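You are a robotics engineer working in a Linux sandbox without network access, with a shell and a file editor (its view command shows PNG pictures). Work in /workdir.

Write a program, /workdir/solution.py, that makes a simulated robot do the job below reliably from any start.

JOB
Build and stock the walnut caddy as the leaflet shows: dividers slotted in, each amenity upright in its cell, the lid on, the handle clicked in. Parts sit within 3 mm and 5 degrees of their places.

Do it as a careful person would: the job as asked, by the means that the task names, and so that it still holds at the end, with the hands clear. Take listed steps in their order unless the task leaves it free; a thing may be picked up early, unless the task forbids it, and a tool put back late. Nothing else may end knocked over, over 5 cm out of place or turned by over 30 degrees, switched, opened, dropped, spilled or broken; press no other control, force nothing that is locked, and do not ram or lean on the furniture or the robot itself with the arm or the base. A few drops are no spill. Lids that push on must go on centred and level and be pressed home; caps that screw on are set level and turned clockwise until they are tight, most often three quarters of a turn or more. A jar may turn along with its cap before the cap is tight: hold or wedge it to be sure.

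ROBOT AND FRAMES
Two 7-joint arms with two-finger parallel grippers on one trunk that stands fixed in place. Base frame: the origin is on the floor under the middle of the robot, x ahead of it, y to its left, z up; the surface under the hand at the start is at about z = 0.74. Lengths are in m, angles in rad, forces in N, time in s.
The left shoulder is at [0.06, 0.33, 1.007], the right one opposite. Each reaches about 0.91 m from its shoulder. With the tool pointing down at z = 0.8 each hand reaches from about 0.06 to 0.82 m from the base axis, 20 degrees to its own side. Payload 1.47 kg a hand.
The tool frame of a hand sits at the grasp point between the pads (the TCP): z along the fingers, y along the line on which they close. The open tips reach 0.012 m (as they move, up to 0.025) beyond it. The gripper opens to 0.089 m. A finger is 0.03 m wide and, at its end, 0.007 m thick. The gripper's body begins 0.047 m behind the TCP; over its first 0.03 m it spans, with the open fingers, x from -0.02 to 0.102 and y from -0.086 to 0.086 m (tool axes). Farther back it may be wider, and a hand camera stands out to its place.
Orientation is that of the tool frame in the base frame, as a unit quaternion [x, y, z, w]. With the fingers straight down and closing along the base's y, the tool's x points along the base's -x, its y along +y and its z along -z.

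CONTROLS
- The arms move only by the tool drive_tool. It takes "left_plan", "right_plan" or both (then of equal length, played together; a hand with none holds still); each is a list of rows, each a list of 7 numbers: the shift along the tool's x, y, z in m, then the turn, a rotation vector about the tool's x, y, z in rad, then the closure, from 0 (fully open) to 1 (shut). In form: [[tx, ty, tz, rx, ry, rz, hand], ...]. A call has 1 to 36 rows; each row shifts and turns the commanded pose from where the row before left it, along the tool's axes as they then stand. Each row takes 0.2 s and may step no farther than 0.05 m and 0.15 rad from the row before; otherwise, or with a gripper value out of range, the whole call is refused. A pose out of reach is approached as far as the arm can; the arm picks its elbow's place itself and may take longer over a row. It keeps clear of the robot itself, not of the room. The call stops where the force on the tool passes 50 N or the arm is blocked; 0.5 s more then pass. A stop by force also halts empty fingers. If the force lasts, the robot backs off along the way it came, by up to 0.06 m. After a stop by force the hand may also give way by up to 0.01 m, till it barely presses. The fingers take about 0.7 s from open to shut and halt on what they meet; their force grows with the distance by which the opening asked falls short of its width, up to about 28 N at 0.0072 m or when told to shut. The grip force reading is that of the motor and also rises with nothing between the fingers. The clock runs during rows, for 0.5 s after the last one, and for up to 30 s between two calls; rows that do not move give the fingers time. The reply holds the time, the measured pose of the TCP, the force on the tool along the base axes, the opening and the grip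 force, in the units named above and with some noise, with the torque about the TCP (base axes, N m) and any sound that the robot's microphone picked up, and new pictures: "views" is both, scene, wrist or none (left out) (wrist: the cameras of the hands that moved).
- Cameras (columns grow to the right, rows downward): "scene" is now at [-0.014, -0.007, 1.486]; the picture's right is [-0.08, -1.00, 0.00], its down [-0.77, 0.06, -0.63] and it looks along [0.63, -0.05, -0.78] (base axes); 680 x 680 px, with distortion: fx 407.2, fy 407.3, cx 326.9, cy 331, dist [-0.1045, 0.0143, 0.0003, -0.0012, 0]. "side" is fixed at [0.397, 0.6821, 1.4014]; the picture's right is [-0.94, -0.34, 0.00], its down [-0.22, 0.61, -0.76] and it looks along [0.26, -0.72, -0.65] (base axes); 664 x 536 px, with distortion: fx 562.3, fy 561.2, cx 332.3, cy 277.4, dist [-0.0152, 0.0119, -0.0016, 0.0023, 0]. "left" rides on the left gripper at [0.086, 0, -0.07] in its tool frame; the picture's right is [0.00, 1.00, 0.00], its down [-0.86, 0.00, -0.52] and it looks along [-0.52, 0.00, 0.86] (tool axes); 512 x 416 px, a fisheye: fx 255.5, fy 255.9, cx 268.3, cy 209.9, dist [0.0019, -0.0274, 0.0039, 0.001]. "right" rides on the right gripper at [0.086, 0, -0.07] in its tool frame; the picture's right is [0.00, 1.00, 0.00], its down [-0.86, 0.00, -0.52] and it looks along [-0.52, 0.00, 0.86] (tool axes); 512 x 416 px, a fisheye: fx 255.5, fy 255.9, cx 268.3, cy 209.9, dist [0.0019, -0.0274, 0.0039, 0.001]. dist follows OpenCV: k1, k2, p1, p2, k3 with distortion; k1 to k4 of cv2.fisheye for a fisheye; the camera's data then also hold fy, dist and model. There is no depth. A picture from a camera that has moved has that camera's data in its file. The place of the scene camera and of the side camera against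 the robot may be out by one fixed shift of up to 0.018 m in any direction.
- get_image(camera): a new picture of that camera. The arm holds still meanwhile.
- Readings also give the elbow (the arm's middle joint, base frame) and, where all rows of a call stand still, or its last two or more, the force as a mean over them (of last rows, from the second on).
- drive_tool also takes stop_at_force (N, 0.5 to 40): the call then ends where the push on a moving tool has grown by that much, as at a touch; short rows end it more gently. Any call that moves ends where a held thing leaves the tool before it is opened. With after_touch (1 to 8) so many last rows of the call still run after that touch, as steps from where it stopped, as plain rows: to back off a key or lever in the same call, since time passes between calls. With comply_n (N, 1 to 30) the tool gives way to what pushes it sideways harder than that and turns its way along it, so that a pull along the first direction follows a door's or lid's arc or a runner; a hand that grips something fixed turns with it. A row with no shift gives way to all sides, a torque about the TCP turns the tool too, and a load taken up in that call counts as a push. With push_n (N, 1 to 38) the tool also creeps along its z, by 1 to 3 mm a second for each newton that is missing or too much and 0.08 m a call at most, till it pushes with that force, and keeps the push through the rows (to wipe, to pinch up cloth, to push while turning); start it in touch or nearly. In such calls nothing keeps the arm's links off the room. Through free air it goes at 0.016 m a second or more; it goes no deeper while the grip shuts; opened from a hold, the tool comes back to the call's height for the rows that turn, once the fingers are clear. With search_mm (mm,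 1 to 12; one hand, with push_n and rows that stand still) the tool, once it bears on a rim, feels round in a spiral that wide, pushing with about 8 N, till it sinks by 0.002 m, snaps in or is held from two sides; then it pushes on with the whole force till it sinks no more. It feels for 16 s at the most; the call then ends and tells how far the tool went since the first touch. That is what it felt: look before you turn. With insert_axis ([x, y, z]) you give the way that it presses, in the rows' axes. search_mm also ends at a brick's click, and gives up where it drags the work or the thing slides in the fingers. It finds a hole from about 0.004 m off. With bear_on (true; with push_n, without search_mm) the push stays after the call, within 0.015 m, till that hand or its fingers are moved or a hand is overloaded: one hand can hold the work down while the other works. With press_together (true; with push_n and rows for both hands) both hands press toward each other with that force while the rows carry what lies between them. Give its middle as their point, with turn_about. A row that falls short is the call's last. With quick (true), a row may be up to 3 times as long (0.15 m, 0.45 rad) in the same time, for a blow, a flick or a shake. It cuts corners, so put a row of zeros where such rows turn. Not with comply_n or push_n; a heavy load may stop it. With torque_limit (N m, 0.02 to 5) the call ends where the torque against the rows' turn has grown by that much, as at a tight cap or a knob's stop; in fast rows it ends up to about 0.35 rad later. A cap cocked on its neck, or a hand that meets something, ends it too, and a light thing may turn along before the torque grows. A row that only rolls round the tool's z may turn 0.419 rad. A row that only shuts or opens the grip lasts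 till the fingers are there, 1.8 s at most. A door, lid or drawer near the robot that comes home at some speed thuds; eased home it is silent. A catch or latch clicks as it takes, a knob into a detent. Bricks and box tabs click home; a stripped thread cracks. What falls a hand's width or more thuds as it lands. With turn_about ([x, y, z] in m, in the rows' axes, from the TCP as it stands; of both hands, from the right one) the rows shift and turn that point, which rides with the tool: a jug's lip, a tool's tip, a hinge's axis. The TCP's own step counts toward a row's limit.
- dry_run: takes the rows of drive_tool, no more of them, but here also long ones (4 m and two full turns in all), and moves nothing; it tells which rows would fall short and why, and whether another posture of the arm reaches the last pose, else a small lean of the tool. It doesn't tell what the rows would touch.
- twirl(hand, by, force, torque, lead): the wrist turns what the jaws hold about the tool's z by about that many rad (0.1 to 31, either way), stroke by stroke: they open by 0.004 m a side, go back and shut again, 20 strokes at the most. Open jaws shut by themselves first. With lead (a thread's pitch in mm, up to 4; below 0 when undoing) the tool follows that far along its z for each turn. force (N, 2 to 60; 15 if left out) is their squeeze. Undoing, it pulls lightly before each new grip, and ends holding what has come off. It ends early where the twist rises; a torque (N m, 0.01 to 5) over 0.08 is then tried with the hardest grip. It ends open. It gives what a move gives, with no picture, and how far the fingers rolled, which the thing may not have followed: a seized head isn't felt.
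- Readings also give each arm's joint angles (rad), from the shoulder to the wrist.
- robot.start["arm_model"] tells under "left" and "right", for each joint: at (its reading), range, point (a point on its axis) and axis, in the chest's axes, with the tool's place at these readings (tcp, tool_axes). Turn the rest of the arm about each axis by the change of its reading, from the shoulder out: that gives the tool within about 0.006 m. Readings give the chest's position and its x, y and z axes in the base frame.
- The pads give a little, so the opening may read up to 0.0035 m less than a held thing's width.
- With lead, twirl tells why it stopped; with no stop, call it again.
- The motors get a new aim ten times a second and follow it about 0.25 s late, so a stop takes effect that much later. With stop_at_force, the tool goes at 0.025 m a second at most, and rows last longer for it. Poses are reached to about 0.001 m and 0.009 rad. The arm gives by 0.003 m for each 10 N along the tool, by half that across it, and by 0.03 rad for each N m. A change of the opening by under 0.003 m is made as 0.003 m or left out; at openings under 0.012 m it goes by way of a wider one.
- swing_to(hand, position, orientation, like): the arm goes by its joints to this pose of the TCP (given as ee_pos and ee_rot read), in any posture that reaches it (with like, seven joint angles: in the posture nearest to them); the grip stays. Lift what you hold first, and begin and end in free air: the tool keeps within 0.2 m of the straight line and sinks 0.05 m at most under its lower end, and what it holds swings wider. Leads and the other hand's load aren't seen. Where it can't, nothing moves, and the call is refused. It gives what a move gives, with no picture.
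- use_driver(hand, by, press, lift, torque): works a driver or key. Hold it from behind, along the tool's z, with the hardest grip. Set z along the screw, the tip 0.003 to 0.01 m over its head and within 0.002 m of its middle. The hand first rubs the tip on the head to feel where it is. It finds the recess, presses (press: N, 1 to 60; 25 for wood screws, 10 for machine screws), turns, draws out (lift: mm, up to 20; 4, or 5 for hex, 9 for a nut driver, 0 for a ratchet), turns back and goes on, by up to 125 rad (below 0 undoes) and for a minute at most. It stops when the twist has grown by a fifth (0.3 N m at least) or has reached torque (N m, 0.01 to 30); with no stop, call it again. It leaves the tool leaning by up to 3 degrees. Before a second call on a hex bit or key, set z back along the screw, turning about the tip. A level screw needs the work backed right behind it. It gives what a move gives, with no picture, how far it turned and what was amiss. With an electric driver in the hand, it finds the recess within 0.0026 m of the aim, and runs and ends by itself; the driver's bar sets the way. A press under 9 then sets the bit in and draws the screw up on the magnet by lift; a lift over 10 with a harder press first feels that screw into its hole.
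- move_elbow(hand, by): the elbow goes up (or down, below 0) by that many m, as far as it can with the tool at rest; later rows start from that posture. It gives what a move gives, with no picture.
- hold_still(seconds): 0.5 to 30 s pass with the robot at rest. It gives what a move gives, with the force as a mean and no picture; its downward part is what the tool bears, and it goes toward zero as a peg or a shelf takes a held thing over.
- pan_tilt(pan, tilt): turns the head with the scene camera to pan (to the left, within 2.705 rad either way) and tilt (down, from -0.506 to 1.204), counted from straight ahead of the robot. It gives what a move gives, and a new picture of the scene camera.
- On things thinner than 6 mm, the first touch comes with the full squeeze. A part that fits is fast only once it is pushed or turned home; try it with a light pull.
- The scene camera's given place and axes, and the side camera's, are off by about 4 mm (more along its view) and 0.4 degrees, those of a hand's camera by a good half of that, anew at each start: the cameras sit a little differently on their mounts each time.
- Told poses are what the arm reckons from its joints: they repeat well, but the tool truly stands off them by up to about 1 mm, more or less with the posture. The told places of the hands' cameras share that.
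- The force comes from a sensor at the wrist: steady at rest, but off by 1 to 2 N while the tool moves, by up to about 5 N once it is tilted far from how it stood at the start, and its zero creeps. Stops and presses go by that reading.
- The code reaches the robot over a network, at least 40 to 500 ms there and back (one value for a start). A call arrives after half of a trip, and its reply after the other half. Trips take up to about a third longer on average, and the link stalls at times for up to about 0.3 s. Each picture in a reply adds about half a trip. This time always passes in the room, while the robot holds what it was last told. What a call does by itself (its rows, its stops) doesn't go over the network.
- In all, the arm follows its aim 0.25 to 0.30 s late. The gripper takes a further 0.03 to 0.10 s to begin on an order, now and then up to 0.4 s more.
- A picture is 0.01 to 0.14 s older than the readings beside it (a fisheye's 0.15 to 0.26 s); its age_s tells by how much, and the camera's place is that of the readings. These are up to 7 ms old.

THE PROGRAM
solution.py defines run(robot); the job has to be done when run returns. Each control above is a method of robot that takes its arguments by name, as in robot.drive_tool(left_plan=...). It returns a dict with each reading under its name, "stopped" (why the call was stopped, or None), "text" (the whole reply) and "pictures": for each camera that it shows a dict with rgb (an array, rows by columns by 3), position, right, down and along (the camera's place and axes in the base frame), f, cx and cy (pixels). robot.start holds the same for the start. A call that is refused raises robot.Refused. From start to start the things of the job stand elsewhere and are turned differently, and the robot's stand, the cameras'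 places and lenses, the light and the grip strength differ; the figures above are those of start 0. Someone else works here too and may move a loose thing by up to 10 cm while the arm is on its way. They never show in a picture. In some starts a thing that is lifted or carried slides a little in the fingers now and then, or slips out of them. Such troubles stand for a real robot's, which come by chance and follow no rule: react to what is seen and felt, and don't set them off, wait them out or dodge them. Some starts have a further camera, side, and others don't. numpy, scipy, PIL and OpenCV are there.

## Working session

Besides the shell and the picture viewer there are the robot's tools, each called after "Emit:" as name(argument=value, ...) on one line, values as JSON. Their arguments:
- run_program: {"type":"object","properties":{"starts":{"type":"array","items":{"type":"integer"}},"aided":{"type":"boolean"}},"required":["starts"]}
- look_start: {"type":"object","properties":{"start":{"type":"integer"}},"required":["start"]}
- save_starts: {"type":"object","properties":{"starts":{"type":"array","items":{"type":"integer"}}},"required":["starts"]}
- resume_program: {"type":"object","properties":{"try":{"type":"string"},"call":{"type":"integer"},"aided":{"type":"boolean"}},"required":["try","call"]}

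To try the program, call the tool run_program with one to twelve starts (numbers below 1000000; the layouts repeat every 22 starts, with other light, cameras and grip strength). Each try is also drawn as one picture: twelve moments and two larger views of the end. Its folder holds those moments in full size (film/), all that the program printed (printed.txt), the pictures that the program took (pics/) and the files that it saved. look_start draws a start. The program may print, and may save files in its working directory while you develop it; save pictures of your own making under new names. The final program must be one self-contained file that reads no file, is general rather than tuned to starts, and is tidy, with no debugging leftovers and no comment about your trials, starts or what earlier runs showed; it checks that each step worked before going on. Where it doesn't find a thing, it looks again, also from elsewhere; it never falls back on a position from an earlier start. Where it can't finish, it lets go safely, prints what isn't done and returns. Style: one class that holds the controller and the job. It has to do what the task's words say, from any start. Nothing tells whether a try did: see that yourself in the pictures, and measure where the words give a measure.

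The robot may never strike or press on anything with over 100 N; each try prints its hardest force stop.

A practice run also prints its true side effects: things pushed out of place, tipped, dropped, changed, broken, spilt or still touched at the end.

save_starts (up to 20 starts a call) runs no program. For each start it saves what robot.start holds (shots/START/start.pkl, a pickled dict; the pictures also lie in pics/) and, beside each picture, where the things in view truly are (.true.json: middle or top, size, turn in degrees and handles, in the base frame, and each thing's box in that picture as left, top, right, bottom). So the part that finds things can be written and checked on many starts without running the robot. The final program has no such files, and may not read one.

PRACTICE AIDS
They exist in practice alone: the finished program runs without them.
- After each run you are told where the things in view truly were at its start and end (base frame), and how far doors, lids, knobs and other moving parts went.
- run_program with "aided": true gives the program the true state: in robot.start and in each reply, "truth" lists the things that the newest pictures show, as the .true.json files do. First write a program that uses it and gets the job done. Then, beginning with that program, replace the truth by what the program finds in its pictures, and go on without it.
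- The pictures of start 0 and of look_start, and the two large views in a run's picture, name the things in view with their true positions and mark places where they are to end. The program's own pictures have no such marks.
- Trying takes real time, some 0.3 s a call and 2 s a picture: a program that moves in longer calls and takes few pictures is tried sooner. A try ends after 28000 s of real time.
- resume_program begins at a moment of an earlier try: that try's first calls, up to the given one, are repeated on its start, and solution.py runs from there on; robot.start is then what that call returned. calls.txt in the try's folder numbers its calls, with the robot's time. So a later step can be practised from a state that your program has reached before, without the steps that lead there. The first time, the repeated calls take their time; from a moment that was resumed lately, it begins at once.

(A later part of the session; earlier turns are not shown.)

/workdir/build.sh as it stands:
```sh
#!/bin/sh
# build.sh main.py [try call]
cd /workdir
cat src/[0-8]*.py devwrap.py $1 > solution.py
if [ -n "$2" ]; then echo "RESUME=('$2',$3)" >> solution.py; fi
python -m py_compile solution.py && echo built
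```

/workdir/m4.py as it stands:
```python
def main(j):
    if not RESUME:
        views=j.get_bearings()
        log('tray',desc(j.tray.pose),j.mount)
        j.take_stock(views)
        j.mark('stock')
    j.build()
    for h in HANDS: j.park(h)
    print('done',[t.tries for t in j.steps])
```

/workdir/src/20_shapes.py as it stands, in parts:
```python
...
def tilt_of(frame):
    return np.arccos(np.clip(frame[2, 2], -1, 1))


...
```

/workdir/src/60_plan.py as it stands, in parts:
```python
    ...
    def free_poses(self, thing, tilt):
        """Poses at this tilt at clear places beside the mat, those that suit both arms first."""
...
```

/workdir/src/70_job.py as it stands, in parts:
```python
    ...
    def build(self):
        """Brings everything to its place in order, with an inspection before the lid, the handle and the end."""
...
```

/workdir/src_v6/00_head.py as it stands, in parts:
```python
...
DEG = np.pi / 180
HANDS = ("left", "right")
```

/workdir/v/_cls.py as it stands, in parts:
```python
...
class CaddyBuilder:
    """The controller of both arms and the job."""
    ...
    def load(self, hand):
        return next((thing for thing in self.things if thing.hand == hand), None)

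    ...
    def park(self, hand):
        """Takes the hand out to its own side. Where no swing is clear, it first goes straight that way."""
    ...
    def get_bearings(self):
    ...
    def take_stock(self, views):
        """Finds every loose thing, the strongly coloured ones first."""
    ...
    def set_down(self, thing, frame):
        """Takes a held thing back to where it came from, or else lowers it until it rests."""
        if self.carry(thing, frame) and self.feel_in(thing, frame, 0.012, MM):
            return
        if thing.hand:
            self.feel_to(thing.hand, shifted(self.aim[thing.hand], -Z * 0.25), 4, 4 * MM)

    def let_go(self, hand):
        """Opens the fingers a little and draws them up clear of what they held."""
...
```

```bash
cd /workdir && cat src/55_look.py
```

```text
    # ------------------------------------------------------------ looking

    def look(self, hand):
        reply = self.robot.get_image(camera=hand)
        self.reading.update(reply)
        view = make_view(hand, reply["pictures"][hand], self.tool_pose(hand), self.gap(hand))
        view.frame = view.told @ pose(self.mount[hand][:3], turn(self.mount[hand][3:]))
        if hand in self.table_colour:
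            classify(view, self.table_colour[hand])
        return view

    def look_from(self, hand, poses, enough=99):
        """Pictures from those of the poses that the hand can get to."""
        views = []
        for goal in poses:
            if len(views) < enough and overreach(self.arms[hand], goal) < -0.015 \
                    and self.room([goal], OPEN, self.solids(hand)) > 0.025 and self.enter(hand, [goal], OPEN):
                views.append(self.look(hand))
        return views

    def look_at(self, hand, point, yaws, lean=0.25):
        """One picture of a point, taken along the first of these bearings that the hand can."""
        poses = [aimed(point, yaw, lean + extra, distance) for distance in (0.2, 0.26, 0.33)
                 for extra in (0, 0.3) for yaw in yaws]
        return self.look_from(hand, poses, 1)

    def survey(self, hand):
        """Pictures of this hand's half of the table from high up."""
        arm = self.arms[hand]
        spots = (PARK, (0.66, 0.36), (0.62, 0.12), (0.38, 0.08))
        views = self.look_from(hand, [overhead(arm, x, y * side_of(arm)) for x, y in spots])
        if hand not in self.table_colour:
            self.table_colour[hand] = table_tone(views, TABLE_HEIGHT)
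            for view in views:
                classify(view, self.table_colour[hand])
        return views

    def screen_for(self, thing, views):
        for view in views:
            solids, load = self.solids(view.hand, thing, False)[len(self.tops):], self.load(view.hand)
            screen(view, solids + (placed(load.shape.solids, load.pose) if load and load is not thing else []))

    def find_tray(self, views):
        self.screen_for(self.tray, views)
        for x, y, yaw in likely_spots(views, self.tray, self.tray.shape.half[:2], [0.58, 0, TABLE_HEIGHT + 0.035])[:2]:
            frame = pose((x, y, TABLE_HEIGHT + MAT), turn(Z * yaw))
            frame, score = climb(views, self.tray, frame, 4 * MM, 2 * DEG)
            if score > 0.3:
                self.tray.pose, self.tray.sure = frame, True
                return
        raise RuntimeError("the tray is not to be seen")

    def calibrate(self, hand, views):
        """Looks at the tray from all round to learn how the camera sits on this hand."""
        arm, centre = self.arms[hand], self.tray.pose[:3, 3]
        side, poses = side_of(arm), []
        outward = azimuth(arm, centre)
        for yaw, lean, height in ((0.5, 0.45, 0.18), (0.5, 0, 0.17), (1.6, 0, 0.14), (2.2, -0.3, 0.19),
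                                  (3.0, 0, 0.17), (3.7, 0, 0.14), (4.7, 0, 0.17)):
            goal = tool(centre + Z * height, outward + side * yaw, lean)
            goal = shifted(goal, -goal[:3, 2] * [0.1, 0.1, 0] - goal[:3, 0] * [0.02, 0.02, 0])
            while overreach(arm, goal) > -0.025:
                goal = shifted(goal, turn(Z * outward) @ X * -0.01)
            poses.append(goal)
        views = views + self.look_from(hand, poses)
        self.screen_for(self.tray, views)
        slack = [0.01, 0.01, 2 * MM, 1e-5, 1e-5, 0.05]
        frame, support, self.mount[hand] = fit_edges(
            views, self.tray.shape, self.tray.pose, slack, reaches=(9, 7, 6, 5, 4, 3, 2, 1.5, 1.5),
            mount=self.mount[hand])
        if support < 0.6:
            raise RuntimeError(f"the {hand} camera does not agree with the tray's outline")
        self.tray.pose = frame
        return views

    def furnish(self):
        self.station = self.tray.pose
        self.tops, self.fixtures = (placed(solids, self.station) for solids in workbench())
        self.leaflet.pose, self.leaflet.sure = self.station @ pose((0.24, -0.005, -MAT)), True

    def fit_leaflet(self, views):
        """Fits the leaflet to the edges of its tint, in which its printed lines hardly show."""
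        self.screen_for(self.leaflet, views)
        offsets = lattice(spread(0.02, 0.01), spread(0.2, 0.01), [0])
        best = offsets[agreement(views, self.leaflet, self.leaflet.pose, offsets, 600).argmax()]
        frame, _ = climb(views, self.leaflet, shifted(self.leaflet.pose, best), 3 * MM, DEG)
        tints = [Record(**{**vars(view), "image": tones(view.image) * np.float32([200, 200, 0])}) for view in views]
        slack = [0.01, 0.01, 1e-5, 1e-5, 1e-5, 0.03]
        frame, support, _ = fit_edges(tints, self.leaflet.shape, frame, slack, reaches=(9, 7, 5, 4, 3, 2))
        log("leaflet", apply(invert(self.station), frame[:3, 3]), desc(frame), support)
        if support > 0.3:
            self.leaflet.pose = frame

    def get_bearings(self):
        self.park("left")
        views = {hand: self.survey(hand) for hand in ("right", "left")}
        self.find_tray(views["left"] + views["right"])
        self.furnish()
        for hand in HANDS:
            views[hand] = self.calibrate(hand, views[hand])
        self.furnish()
        self.fit_leaflet(views["left"] + views["right"])
        return views["left"] + views["right"]

    # ------------------------------------------------------------ finding things

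    def levels(self, thing, x, y, floor):
        """Heights near this floor of what a loose thing may rest on near here."""
        mat = self.tops[1]
        beyond = (np.abs(apply(invert(mat.frame), [x, y, 0])) - mat.half)[:2].max()
        found = [self.station[2, 3]] * bool(beyond < 0.03) + [self.station[2, 3] - MAT] * bool(beyond > -0.03)
        for solid in self.solids("left", thing, False)[len(self.tops):]:
            top = solid.frame[2, 3] + np.abs(solid.frame[2, :3]) @ solid.half
            if distance(np.array([[x, y, top]]), solid)[0] < thing.shape.half.max() \
                    and all(abs(top - level) > 6 * MM for level in found):
                found.append(top)
        return [level for level in found if abs(level - self.station[2, 3] - floor) < 0.022]

    def trials(self, thing, views, floors, tilts):
        """Rough poses of a thing at these tilts and near these floors, the likeliest first."""
        shape, found = thing.shape, []
        reach = 0.012 if is_long(shape) else 0.02
        for floor, group in product(floors, [[tilt] for tilt in tilts] if is_long(shape) else [tilts]):
            height, half = section(shape, group[0])
            centre = self.station[:3, 3] + [0.03, 0, floor + height]
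            for x, y, yaw in likely_spots(views, thing, half, centre):
                near = best_views(views, np.array([x, y, centre[2]]))
                offsets = lattice(x + spread(reach, reach / 3), y + spread(reach, reach / 3),
                                  self.levels(thing, x, y, floor))
                for frame in [f for tilt in group for f in resting_poses(shape, tilt, yaw) if len(offsets)]:
                    scores = agreement(near, thing, shifted(frame, offsets.mean(0)), offsets - offsets.mean(0), 60)
                    found.append((scores.max(), shifted(frame, offsets[scores.argmax()])))
        found.sort(key=lambda trial: -trial[0])
        return [frame for score, frame in found[:5] if score > 0.7 * found[0][0] > 0]

    def is_possible(self, thing, frame):
        """Whether a thing could be here, given the other things."""
        shape, others = thing.shape, self.solids("left", thing, False)
        return misfit(shape, frame, self.goal(thing))[0] < 0.012 or (
            clearance(apply(frame, shape.cloud), others) > -4.5 * MM
            and clearance(apply(frame, [shape.core]), others) > MM)

    def find(self, thing, views, guess=None):
        """Searches for a thing, first as it mostly rests. Gives its likeliest pose and that pose's merit."""
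        self.screen_for(thing, views)
        shape, best = thing.shape, (guess, 0)
        usual = shape.tilts[:1 if is_long(shape) else 2]
        for floors, tilts in (((0,), usual), ((0, 0.03, 0.065), shape.tilts)):
            trials = self.trials(thing, views, floors, tilts) + ([] if guess is None else [guess])
            trials = [(best_views(views, apply(frame, shape.core)), thing, frame) for frame in trials]
            fits = [refine(*trial) for trial in trials]
            if max([score for _, score in fits], default=0) < 1.15:
                fits += [refine_freely(*trial) for trial in trials[:2 * len(floors)]]
            best = max([best] + [fit for fit in fits if self.is_possible(thing, fit[0])], key=lambda fit: fit[1])
            log("   find", thing.name, len(views), desc(best[0]), round(best[1], 2))
            if best[1] > 1.05:
                break
        return best

    def close_views(self, thing, frame):
        """Pictures of a pose from three sides, other ones at each try."""
        point = at_height(frame @ pose(thing.shape.core), TABLE_HEIGHT + 0.035)[:3, 3]
        hand = HANDS[bool(point[1] < 0)]
        outward, side = azimuth(self.arms[hand], point), side_of(self.arms[hand])
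        outward += side * 0.2 * ((thing.tries + thing.misses) % 3)
        return [view for yaws in ([0.4, 0.7], [1.3, 1.1, 0.9], [2.4, 2.1, 1.8, 5.3, 5.6])
                for view in self.look_at(hand, point, outward + side * np.array(yaws))]

    def orient(self, thing, views):
        """Tells a thing's top from its bottom by its marks, with a look at each side that these views lack."""
        shape = thing.shape
        if not shape.marks or (is_long(shape) and not thing.tries and tilt_of(thing.pose) < 5 * DEG):
            return
        for frame, hand in product((thing.pose, upended(shape, thing.pose)), HANDS):
            normal = frame[:3, :3] @ shape.marks.normals[0]
            if normal[2] > -0.5 and contrast(views, shape, frame) is None:
                point = apply(frame, shape.middle) + normal * (0 if is_long(shape) else shape.half[2])
                lean = np.clip(np.arccos(min(1.0, normal[2])), 0.2, 0.95) - 0.4
                bearing = heading(-normal) if normal[2] < 0.9 else azimuth(self.arms[hand], point)
                views = views + self.look_at(hand, point, bearing + np.array([0, 0.4, -0.4]), lean)
                self.screen_for(thing, views)
        frame = right_way_up(views, shape, thing.pose)
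        if frame is not None:
            thing.pose = frame

    def locate(self, thing):
        """Looks for a thing from near where it may be, and over the whole table in between. Tells if it is found."""
        guess = thing.pose
        for enough in (FOUND, FOUND, LIKELY):
            views = [] if guess is None else self.close_views(thing, guess)
            if views:
                frame, score = self.find(thing, views, guess)
                if score > (CONFIRMED if misfit(thing.shape, frame, self.goal(thing))[0] < 6 * MM else enough):
                    sunk = min(0.0, clearance(apply(frame, thing.shape.cloud), self.tops))
                    thing.pose, thing.sure, thing.misses = shifted(frame, -Z * sunk), True, 0
                    self.orient(thing, views)
                    for view in views:
                        self.review(view, thing)
                    return True
            guess, _ = self.find(thing, views + self.survey("left") + self.survey("right"), guess)
        thing.misses += 1
        return False

    def take_stock(self, views):
        """Finds every loose thing, the strongly coloured ones first."""
        for thing in sorted(self.steps, key=lambda t: (t.shape.solids[0].colour in PALE, not is_long(t.shape))):
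            thing.pose, score = self.find(thing, views)
            thing.sure = score > FOUND
            if thing.sure and is_long(thing.shape):
                self.fixtures += placed(holder(thing.shape), thing.pose)
        for thing in self.steps:
            if thing.sure and thing.shape.marks and tilt_of(thing.pose) > 20 * DEG:
                self.lose(thing)
        for group in (self.dividers[:2], self.dividers[2:]):
            found = [thing for thing in group if thing.sure]
            poses = sorted((thing.pose for thing in found), key=lambda f: np.linalg.norm((f - self.station)[:3, 3]))
            for thing, frame in zip(found, poses):
                thing.pose = frame

    def track(self, thing, views):
        """Corrects a thing's pose by these views. Tells whether it is about where it was."""
        self.screen_for(thing, views)
        near, far = settle(views, thing, thing.pose), refine(views, thing, thing.pose)
        frame, score = far if far[1] > near[1] + 0.05 else near
        log("   track", thing.name, desc(frame), round(score, 2), "moved", ((frame - thing.pose)[:3, 3] / MM).round(1))
        if score < CONFIRMED:
            self.lose(thing)
            return False
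        marked = thing.shape.marks and not is_long(thing.shape)
        seen = right_way_up(views, thing.shape, frame) if marked else None
        thing.pose = frame if seen is None else seen
        return True

    def review(self, view, seen):
        """Gives up the other loose things that this picture should show and doesn't. Tells whether all are there."""
        missing = False
        for thing in self.steps:
            if thing is not seen and thing.sure and not thing.done and not thing.hand and not is_long(thing.shape) \
                    and np.linalg.norm((thing.pose - view.frame)[:3, 3]) < 0.35:
                self.screen_for(thing, [view])
                points = silhouette(thing.shape, thing.pose, view.frame[:3, 3], 120)[0][0]
                offsets = lattice(*[spread(4 * MM, 4 * MM)] * 2, [0])
                if unblocked(view, points, project(view, points)).mean() > 0.7 \
                        and agreement([view], thing, thing.pose, offsets).max() < 0.1:
                    log("   missing", thing.name, agreement([view], thing, thing.pose, offsets).max())
                    self.lose(thing)
                    missing = True
        return not missing

    def sight_tray(self, view):
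        """The tray's pose as one picture shows it, or None."""
        self.screen_for(self.tray, [view])
        slack = [3 * MM, 3 * MM, 0.5 * MM, 1e-5, 1e-5, 0.02]
        frame, support, _ = fit_edges([view], self.tray.shape, self.tray.pose, slack)
        log("   tray", view.hand, desc(frame), round(support, 2))
        return frame if support > 0.5 else None

    def aligned(self, views):
        """Shifts each view's camera so that the tray is seen where it is taken to be."""
        for view in views:
            seen = self.sight_tray(view)
            if seen is not None:
                view.frame = self.tray.pose @ invert(seen) @ view.frame
        return views

    def move_tray(self, frame):
        change = frame @ invert(self.tray.pose)
        for thing in self.things:
            if thing.done and not thing.hand:
                thing.pose = change @ thing.pose
        self.tray.pose = frame

    def follow_tray(self, view):
        """Takes the tray, with all that is in it, to be where this picture shows it."""
        frame = self.sight_tray(view)
        self.tray.sure = frame is not None
        if self.tray.sure:
            self.move_tray(frame)
        return self.tray.sure

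    def locate_tray(self):
        """Searches round about for a tray that isn't where it was."""
        views = self.survey("left") + self.survey("right")
        for view in views:
            screen(view, [])
        start = at_height(self.tray.pose, self.station[2, 3])
        offsets = lattice(*[spread(0.105, 0.007)] * 2, [0])
        trials = [turned(start, Z * a * DEG, start[:3, 3]) for a in spread(30, 6)]
        scores = np.array([agreement(views, self.tray, trial, offsets) for trial in trials])
        trial, offset = np.unravel_index(scores.argmax(), scores.shape)
        self.move_tray(climb(views, self.tray, shifted(trials[trial], offsets[offset]), 3 * MM, 2 * DEG)[0])
        self.screen_for(self.tray, views)
        slack = [0.01, 0.01, MM, 1e-5, 1e-5, 0.05]
        frame, support, _ = fit_edges(views, self.tray.shape, self.tray.pose, slack, reaches=(7, 5, 4, 3, 2, 1.5))
        log("   locate tray", desc(frame), support)
        if support < 0.4:
            raise RuntimeError("the tray is not to be seen")
        self.move_tray(frame)
        self.tray.sure = True
```

```bash
cd /workdir && cat src/65_carry.py src/70_job.py
```

```text
    # ------------------------------------------------------------ picking and putting down

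    def grasp(self, plan, goal):
        """Takes the open fingers to a hold and shuts them. Tells whether they have the thing."""
        thing, hand, hold = plan.thing, plan.hand, plan.hold
        if self.feel_to(hand, backed(goal, 0.03), 6):
            self.feel_to(hand, backed(goal, -4 * MM * hold.rough), 3 if hold.rough else 6, (3 if hold.rough else 5) * MM)
        if np.linalg.norm((self.tool_pose(hand) - goal)[:3, 3]) < 6 * MM:
            self.set_gap(hand, hold.width - CARTON_SQUEEZE if thing.shape.kind == "carton" else 0)
            log("   grip", self.gap(hand), self.reading[hand + "_finger_force"], self.force(hand), (self.tool_pose(hand) - goal)[:3, 3] / MM)
            squeezed = hold.rough and plan.purpose == "aside"
            if self.holds(hand) and (squeezed or abs(self.gap(hand) - hold.width) < 5 * MM):
                miss = (invert(self.tool_pose(hand)) @ goal)[:3, 3]
                thing.hand, thing.width = hand, max(hold.width, self.gap(hand))
                thing.grip = shifted(invert(hold.tool), miss * [1, 0, 1])
                return True
            self.set_gap(hand, plan.gap)
        self.drive(hand, [plan.path[0]], step=0.015)
        return False

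    def pick(self, plan):
        """Takes hold of a thing after a last look at it. Tells whether the hand has it."""
        thing, before = plan.thing, plan.thing.pose
        if not self.enter(plan.hand, plan.path, plan.gap):
            return False
        view = self.look(plan.hand)
        if not self.track(thing, [view]) or not self.review(view, thing):
            return False
        goal = thing.pose @ invert(before) @ plan.source.tool
        if np.linalg.norm((goal - plan.source.tool)[:3, 3]) > 5 * MM:
            return False
        if not self.grasp(plan, goal):
            self.lose(thing)
        return thing.sure

    def hand_over(self, relay):
        """Holds a thing up for the other hand to take. Gives that hand's plan, or None if it hasn't got it."""
        thing, giver, before = relay.thing, relay.hand, relay.target.frame
        plan = self.carry(thing, before) and self.plan(thing, [self.goal(thing)], "home", hands=[other_hand(giver)])
        if not plan or not self.enter(plan.hand, plan.path, plan.gap):
            return None
        log(" relay", pd(plan))
        before, thing.grip = thing.pose, self.sight_load(thing, [self.look(plan.hand)])
        thing.pose = self.tool_pose(giver) @ thing.grip
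        if not self.grasp(plan, thing.pose @ invert(before) @ plan.source.tool):
            return None
        self.set_gap(giver, relay.gap)
        self.drive(giver, [backed(self.aim[giver], 0.08)], step=0.015)
        self.park(giver)
        return plan

    def carry(self, thing, goal):
        """Takes a held thing up and over to just above a pose."""
        hand, end = thing.hand, goal @ invert(thing.grip)
        way = self.route(self.aim[hand], end, self.gap(hand), self.solids(hand), apply(thing.grip, thing.shape.cloud))
        return (way is not None and self.drive(hand, way[1:2], step=0.012)
                and self.drive(hand, way[2:3], step=0.025, angle=0.1))

    def sight_load(self, thing, views):
        """How a held thing sits between the pads in these views, where it may have slid or turned."""
        self.screen_for(thing, views)
        here = self.tool_pose(thing.hand)
        axes, start = here[:3, :3], here @ thing.grip
        slack = [3 * MM, 0.8 * MM * len(views), 3 * MM, 0.01, 0.05, 0.01]
        if thing is self.handle:
            slack = [3 * MM] * 3 + [0.04, 0.02, 0.01]
        slid = climb(views, thing, start, 3 * MM, 4 * DEG, axes.T[::2], axes.T[1:2])[0]
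        fits = [fit_edges(views, thing.shape, frame, slack, axes)[:2] for frame in (start, slid)]
        scores = [merit(views, thing, *fit) for fit in fits]
        frame = fits[int(scores[1] > scores[0] + 0.08)][0]
        change = invert(here) @ frame @ invert(thing.grip)
        log("   load", views[0].hand, len(views), "shift", ((apply(invert(here) @ frame, thing.shape.middle) - apply(thing.grip, thing.shape.middle)) / MM).round(1),
            "turn", (turn_between(np.eye(4), change) / DEG).round(1), np.round(scores, 2))
        return invert(here) @ frame

    def side_views(self, thing):
        """Pictures of a held thing from two sides, taken by the other hand."""
        hand = other_hand(thing.hand)
        point, side = apply(thing.pose, [0, 0, 0.01]), side_of(self.arms[hand])
        views = [view for yaws in ([20, 30, 10, 45], [65, 55, 75, 85])
                 for view in self.look_at(hand, point, -side * np.array(yaws) * DEG, lean=0.4)]
        self.park(hand)
        return views

    def check_grip(self, thing, view, closely):
        """Corrects how a thing sits in the hand, where that has changed or has to be known exactly."""
        if not closely:
            offset, angle = misfit(thing.shape, self.sight_load(thing, [view]), thing.grip)
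            closely = offset > 3 * MM or angle > 4 * DEG
        views = self.aligned(self.side_views(thing)) if closely else []
        if views:
            thing.grip = self.sight_load(thing, views)

    def height_over(self, thing, target):
        return (apply(thing.pose, thing.shape.middle) - apply(target, thing.shape.middle))[2]

    def tool_for(self, thing, target, height):
        return shifted(target, Z * height) @ invert(thing.grip)

    def feel_in(self, thing, target, depth, spacing=0.0):
        """Lowers a held thing into an opening this deep; where it meets the rim, it tries round about."""
        hand = thing.hand
        around = [turn(Z * a * DEG) @ X * spacing for a in (0, 180, 60, 240, 120, 300)] if spacing else []
        for offset in [0 * X, *around]:
            trial = shifted(target, offset)
            if self.drive(hand, [self.tool_for(thing, trial, depth + 5 * MM)], step=0.012):
                lag = (self.aim[hand] - self.tool_pose(hand))[:3, 3] * [0.7, 0.7, 0]
                self.feel_to(hand, shifted(self.tool_for(thing, trial, -3 * MM), lag), 4, (2 if spacing else 3) * MM)
            if not thing.hand:
                return False
            log("   in", (offset / MM).round(1), ((thing.pose - target)[:3, 3] / MM).round(1))
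            if self.height_over(thing, target) < 0.4 * depth:
                return True
        return False

    def press(self, hand, forces):
        """Pushes straight down ever harder, yielding sideways, until something snaps. Then it relaxes."""
        snaps, rest, axes = self.snaps, self.force(hand), self.aim[hand][:3, :3]
        for force in forces:
            aside = (self.force(hand) - rest) * [1, 1, 0] * 0.15 * MM
            rows = [[*(aside @ axes), 0, 0, 0]] + [[0] * 6] * 8
            if not self.play(hand, rows, push_n=force, insert_axis=(-axes[2]).tolist()) or self.snaps > snaps:
                break
        self.feel_to(hand, shifted(self.aim[hand], Z * 0.012), 2, MM)

    def centre(self, thing):
        """Slides a held thing that has come to rest to the middle of its cell. Tells whether it is still held."""
        offset = (self.goal(thing) - thing.pose)[:3, 3] * [1, 1, 0]
        if np.linalg.norm(offset) > 0.8 * MM:
            self.feel_to(thing.hand, shifted(self.tool_pose(thing.hand), offset), 5, MM)
        return bool(thing.hand)

    def press_lid(self, target):
        """Presses the lid down until it is home."""
        hand = self.lid.hand
        for force in (5, 12, 22, 35):
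            self.feel_to(hand, shifted(self.aim[hand], -Z * 0.012), force, MM)
            if not self.lid.hand or self.height_over(self.lid, target) < 1.5 * MM:
                break
        return bool(self.lid.hand) and self.height_over(self.lid, target) < 2.5 * MM

    def click_handle(self, target, snaps):
        """Pushes the handle down its sockets. Tells whether it is home and stands a light pull."""
        hand = self.handle.hand
        if self.snaps == snaps:
            self.press(hand, (10, 18, 26, 32, 38, 38))
        fast = not self.feel_to(hand, shifted(self.aim[hand], Z * 5 * MM), 3, MM) and self.handle.hand
        log("   click", self.snaps - snaps, fast, self.height_over(self.handle, target))
        return bool(fast) and (self.snaps > snaps or self.height_over(self.handle, target) < 2 * MM)

    def slot_in(self, thing, target):
        """Dips one end of a divider into its groove, then the other, and pushes it down."""
        hand, half = thing.hand, thing.shape.half[0]
        slope = 4.5 * MM / half
        for across, way in ((0, 1), (0, -1), (1, 1), (-1, -1), (1, -1), (-1, 1)):
            trial = target @ pose((-1.3 * MM * way, across * MM, 0), turn(Y * slope * way))
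            clear = self.drive(hand, [self.tool_for(thing, trial, 0.039)], step=0.01, angle=0.03)
            rest = self.torque(hand)
            if clear and self.feel_to(hand, self.tool_for(thing, trial, 0.030), 3, MM):
                self.feel_to(hand, shifted(self.aim[hand], target[:3, 0] * way * 2.6 * MM), 2, 0.5 * MM)
                corner = apply(self.aim[hand] @ thing.grip, X * half * way)
                level = shifted(turned(self.aim[hand], -target[:3, 1] * slope * way, corner), -Z * MM)
                for aside in (0, 1, 2, -1, -2):
                    swung = turned(level, Z * aside * 0.6 * MM / half, corner)
                    if not thing.hand or not self.feel_to(hand, swung, 5, MM if aside == 0 else 0.25 * MM):
                        break
                    tipping = way * (self.torque(hand) - rest) @ target[:3, 1]
                    log("   tipping", aside, round(tipping, 2))
                    if tipping < 0.12:
                        self.feel_to(hand, shifted(swung, -Z * 0.028), 12, 2 * MM)
                        break
            if not thing.hand:
                return False
            log("   slot", across, way, ((thing.pose - target)[:3, 3] / MM).round(1))
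            if self.height_over(thing, target) < 0.02:
                return self.height_over(thing, target) < 2.5 * MM
        return False

    def seat(self, thing, target):
        """Brings a held thing down to its place in the way that its kind needs. Tells whether it got there."""
        if thing.shape.kind == "divider":
            return self.slot_in(thing, target)
        if thing is self.handle:
            snaps = self.snaps
            return self.feel_in(thing, target, RIM - HANDLE_SEAT, 1.8 * MM) and self.click_handle(target, snaps)
        if thing is self.lid:
            return self.feel_in(thing, target, 7 * MM, 1.3 * MM) and self.press_lid(target) and self.centre(thing)
        return self.feel_in(thing, target, RIM - FLOOR) and self.centre(thing)

    def deliver(self, plan):
        """Takes a held thing to the plan's end. Tells whether it rests there."""
        thing, target = plan.thing, plan.target.frame
        for attempt in range(3):
            if not thing.hand or not self.carry(thing, target):
                return False
            if plan.hold.rough:
                return self.feel_in(thing, target, 0.03)
            view, tray = self.look(plan.hand), self.tray.pose
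            if plan.purpose == "home" and not (self.follow_tray(view)
                                               or any(map(self.follow_tray, self.side_views(thing)))):
                return False
            target = self.tray.pose @ invert(tray) @ target
            self.check_grip(thing, view, attempt > 0 or is_long(thing.shape))
            if self.seat(thing, target) if plan.purpose == "home" else self.feel_in(thing, target, 0.02):
                return True
        return False

    def set_down(self, thing, frame):
        """Takes a held thing back to where it came from, or else lowers it until it rests."""
        if self.carry(thing, frame) and self.feel_in(thing, frame, 0.012, MM):
            return
        if thing.hand:
            self.feel_to(thing.hand, shifted(self.aim[thing.hand], -Z * 0.25), 4, 4 * MM)

    def let_go(self, hand):
        """Opens the fingers a little and draws them up clear of what they held."""
        thing = self.load(hand)
        if thing:
            if self.tool_pose(hand)[2, 3] > self.aim[hand][2, 3] + MM:
                self.drive(hand, [at_height(self.aim[hand], self.tool_pose(hand)[2, 3])])
            thing.hand = None
            self.set_gap(hand, max(thing.width + SNUG - 2 * MM, 0.014))
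        self.drive(hand, [hover(self.arms[hand], self.aim[hand])], step=0.015)

    def transfer(self, plan):
        """Carries out a plan and looks where the thing then stands. Tells whether it was delivered."""
        thing = plan.thing
        log(" plan", thing.name, plan.purpose, pd(plan))
        if not self.pick(plan):
            return False
        refuge = self.tool_pose(plan.hand) @ thing.grip
        if plan.purpose == "relay" and (onward := self.hand_over(plan)):
            plan, refuge = onward, next(iter(self.free_poses(thing, 0)), refuge)
        delivered = plan.purpose != "relay" and self.deliver(plan)
        if not delivered and thing.hand:
            self.set_down(thing, refuge)
        self.let_go(plan.hand)
        if not delivered or not thing.sure or plan.hold.rough:
            self.lose(thing)
        elif thing is self.handle:
            thing.pose = self.goal(thing)
        else:
            thing.pose = shifted(thing.pose, -Z * self.height_over(thing, plan.target.frame))
            view = self.look(plan.hand)
            if plan.purpose == "home":
                self.follow_tray(view)
            if self.track(thing, [view]) and plan.purpose == "aside" and tilt_of(thing.pose) < 20 * DEG:
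                self.orient(thing, [view])
        return delivered

    # ------------------------------------------------------------ the job

    def goal(self, thing):
        return self.tray.pose @ thing.place

    def is_home(self, thing):
        """Whether a thing is at its place. Heights are felt, so the pictures' count for little."""
        goal = self.goal(thing)
        frame = shifted(thing.pose, Z * 0.6 * (goal - thing.pose)[2, 3]) if tilt_of(thing.pose) < 1 else thing.pose
        offset, angle = misfit(thing.shape, frame, goal)
        log("   misfit", thing.name, round(offset / MM, 1), round(angle / DEG, 1))
        return thing.sure and offset < np.interp(thing.tries, [2, 6], [2, 2.7]) * MM and angle < 3.5 * DEG

    def lid_is_on(self):
        return self.lid.pose is not None and \
            misfit(self.lid.shape, self.lid.pose, self.jar.pose @ pose(Z * LID_SEAT))[0] < 0.015

    def in_the_way(self, thing, reach):
        """Loose things this near to where a thing is or belongs, the nearest first."""
        clouds = apply(thing.pose, thing.shape.cloud), apply(self.goal(thing), thing.shape.cloud)
        gaps = [(min(clearance(cloud, placed(other.shape.solids, other.pose), enough=reach) for cloud in clouds), k)
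                for k, other in enumerate(self.steps) if other is not thing and other.sure and not other.done]
        return [self.steps[k] for gap, k in sorted(gaps) if gap < reach]

    def next_transfer(self, thing):
        """A transfer that brings a thing to its place, or nearer to that; None if there is none."""
        if thing is self.jar and self.lid_is_on():
            self.lid.done = False
            return self.plan_detour(self.lid)
        goal = self.jar.pose @ pose(Z * LID_SEAT) if thing is self.lid else self.goal(thing)
        blocking = [other for other in self.in_the_way(thing, 2 * MM)
                    if clearance(apply(goal, thing.shape.cloud), placed(other.shape.solids, other.pose)) < 2 * MM]
        plan = None if blocking else self.plan(thing, [goal], "home")
        if not plan and not blocking and thing.shape.relays:
            plan = self.plan_relay(thing)
        movable = blocking or [thing] + self.in_the_way(thing, 0.06)
        easy = movable[:1] + [other for other in movable[1:] if not is_long(other.shape)]
        return plan or first(map(self.plan_detour, easy)) or first(self.plan_detour(other, True) for other in movable)

    def inspect(self):
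        """Looks over the stocked tray from all round and notes what is off its place."""
        centre, views = self.tray.pose[:3, 3] + Z * 0.05, []
        for hand in HANDS:
            side = side_of(self.arms[hand])
            for yaws in ([0, 15, -15], [80, 65, 95]):
                views += self.look_at(hand, centre, side * np.array(yaws) * DEG, lean=0.3)
        if not any([self.follow_tray(view) for view in views]):
            return
        self.aligned(views)
        for thing in self.amenities + [self.lid]:
            if thing.done and not (thing is self.jar and self.lid.done):
                thing.done = self.track(thing, views) and self.is_home(thing)

    def next_thing(self):
        """Searches for all that has got lost. Gives the first thing that is not at its place, or None."""
        if not self.tray.sure:
            self.locate_tray()
        for thing in self.steps:
            if not thing.sure and thing.misses < 2:
                self.locate(thing)
        for thing in self.steps:
            if not thing.done:
                if not thing.sure and not self.locate(thing):
                    raise RuntimeError(f"the {thing.name} is not to be found")
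                thing.done = self.is_home(thing)
                if not thing.done:
                    return thing
                if thing is self.lid:
                    self.jar.pose = thing.pose @ pose(-Z * LID_SEAT)
                self.mark(thing.name)
        return None

    def attempt(self, thing):
        """Makes one transfer toward getting a thing to its place."""
        if thing.tries >= TRIES:
            raise RuntimeError(f"the {thing.name} won't go to its place")
        thing.tries += 1
        plan = self.next_transfer(thing)
        if not plan:
            log(" NO PLAN", thing.name)
            thing.setbacks.clear()
            self.lose(thing)
        elif not self.transfer(plan):
            plan.thing.setbacks.append((plan.hand, plan.source.tool))

    def build(self):
        """Brings everything to its place in order, with an inspection before the lid, the handle and the end."""
        inspected = False
        while (thing := self.next_thing()) or not inspected:
            inspected = not inspected and (thing is None or thing is self.lid or thing is self.handle)
            if inspected:
                self.inspect()
            else:
                self.attempt(thing)
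```

```bash
cd /workdir && cat > src/75_finish.py <<'EOF'

    def stand_clear(self):
        """Sets down whatever a hand still holds and takes both hands out of the way."""
        for hand in HANDS:
            thing = self.load(hand)
            if thing:
                self.set_down(thing, next(iter(self.free_poses(thing, tilt_of(thing.pose) / DEG)), thing.pose))
                self.let_go(hand)
        for hand in HANDS:
            self.park(hand)

    def work(self):
        """Does the job as far as it can be done and tells what is left."""
        for stage in (lambda: self.take_stock(self.get_bearings()) or self.build(), self.stand_clear):
            try:
                stage()
            except (RuntimeError, self.robot.Refused) as trouble:
                print("Stopped:", trouble)
        left = [thing.name for thing in self.steps if not thing.done]
        print("Not done: " + ", ".join(left) if left else "The caddy is built and stocked.")
EOF
cat > src/80_run.py <<'EOF'


def run(robot):
    CaddyBuilder(robot).work()
EOF
./build.sh m4.py; cat th.sh ev.sh; cat m10.py
```

```text
built
#!/bin/sh
# th.sh run from-regex [to-regex]: plans, finds and troubles
sed -n "/$2/,/${3:-== end}/p" runs/$1/log.txt | grep -E '^ plan|^ relay|DROP|NO PLAN|missing|REFUSED|out of reach|left the tool|passed|   find|blocked|^== mark [^d]|GAVE|FAILED|marks|grip|   in |thud'${X:+"|$X"} | sed -E 's/ az -?[0-9]+//; s/e\[[^]]*\]//; s/F \[.*gap/gap/; s/long divider/LD/; s/short divider/SD/; s/0\.([0-9]{3})[0-9]/.\1/g; s/([0-9]\.[0-9]{2})[0-9]+/\1/g; s/^ +//; s/ +/ /g; s/ (drive|hand out of reach, approached as far as the arm can)//' | cut -c1-${W:-130} | uniq | head -${N:-60}
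#!/bin/sh
# events of the steps that were not plain
for r in "$@"; do echo == $r; sed -n '/mark stock/,$p' runs/$r/log.txt | grep -E '^ plan|^ relay|DROP|NO PLAN|missing|REFUSED|out of reach|left the tool|passed|   find|blocked|^== mark [^d]|^== end|GAVE|marks.* [0-9.]+ [0-9.]+$' | sed -E 's/ az -?[0-9]+//; s/e\[[^]]*\]//; s/F \[.*gap/gap/; s/ \(sl.*//; s/long divider/LD/; s/short divider/SD/; s/0\.([0-9]{3})[0-9]/.\1/g; s/(marks [0-9.]{4})[0-9]* ([0-9.]{4})[0-9]*/\1 \2/; s/^ +//' | awk '/^== (mark [^d]|end)/{if(n>1)print b; b="";n=0;next}{b=b substr($0,1,100) "; "; n++}'; done
import random
def dropper(j,chance,kinds=None):
    rng=random.Random(int(abs(j.tray.pose[0,3])*1e9)); orig=j.carry; dropped=[]
    def carry(thing,goal):
        if any(t is thing for t in dropped) or (kinds and thing.shape.kind not in kinds): return orig(thing,goal)
        dropped.append(thing)
        if rng.random()>(0.7 if thing.shape.kind in ("lid","handle") else chance): return orig(thing,goal)
        hand,end=thing.hand,goal@invert(thing.grip)
        way=j.route(j.aim[hand],end,j.gap(hand),j.solids(hand),apply(thing.grip,thing.shape.cloud))
        if way is None: return False
        if rng.random()<0.35: poses=[way[0],*along(way[:2],0.012,0.13)]
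        else:
            if not j.drive(hand,way[1:2],step=0.012): return False
            poses=[way[1],*along(way[1:3],0.025,0.1)]
        k=rng.randrange(min(2,len(poses)-2),len(poses)-1); poses=poses[:k+3]
        moves=[invert(a)@b for a,b in zip(poses,poses[1:])]
        shut=float(np.clip(1-j.asked_gap[hand]/OPEN,0,1)); wide=1-(thing.width+0.008)/OPEN
        rows=[[*map(float,m[:3,3]),*map(float,Rotation.from_matrix(m[:3,:3]).as_rotvec()),shut if i<k else wide] for i,m in enumerate(moves)]+[[0]*6+[wide]]*2
        j.reading.update(j.robot.drive_tool(**{hand+'_plan':rows[-36:]})); j.asked_gap[hand]=thing.width+0.008
        j.aim[hand]=j.tool_pose(hand); thing.pose=j.aim[hand]@thing.grip
        log(' DROP',thing.name,desc(thing.pose)); j.lose(thing); j.mark('drop')
        return False
    j.carry=carry
def truth_of(j,t):
    return [(x['centre'],x['tilt'],x['yaw']) for x in j.reading.get('truth') or [] if x['name'].startswith(t.name)]

def main(j):
    if not RESUME:
        j.take_stock(j.get_bearings()); j.mark('stock')
    dropper(j,0.33,('bottle','carton','pot','jar','lid','handle'))
    skipped=[]; insp=j.inspect
    def inspect():
        insp()
        for t in skipped: t.done=True
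    j.inspect=inspect
    for _ in range(4):
        try: j.build(); break
        except RuntimeError as e:
            say('FAILED',e); t=next(t for t in j.steps if not t.done); skipped.append(t); t.done=True; j.mark('skip')
    for h in HANDS: j.park(h)
    print('done',[t.tries for t in j.steps])
```

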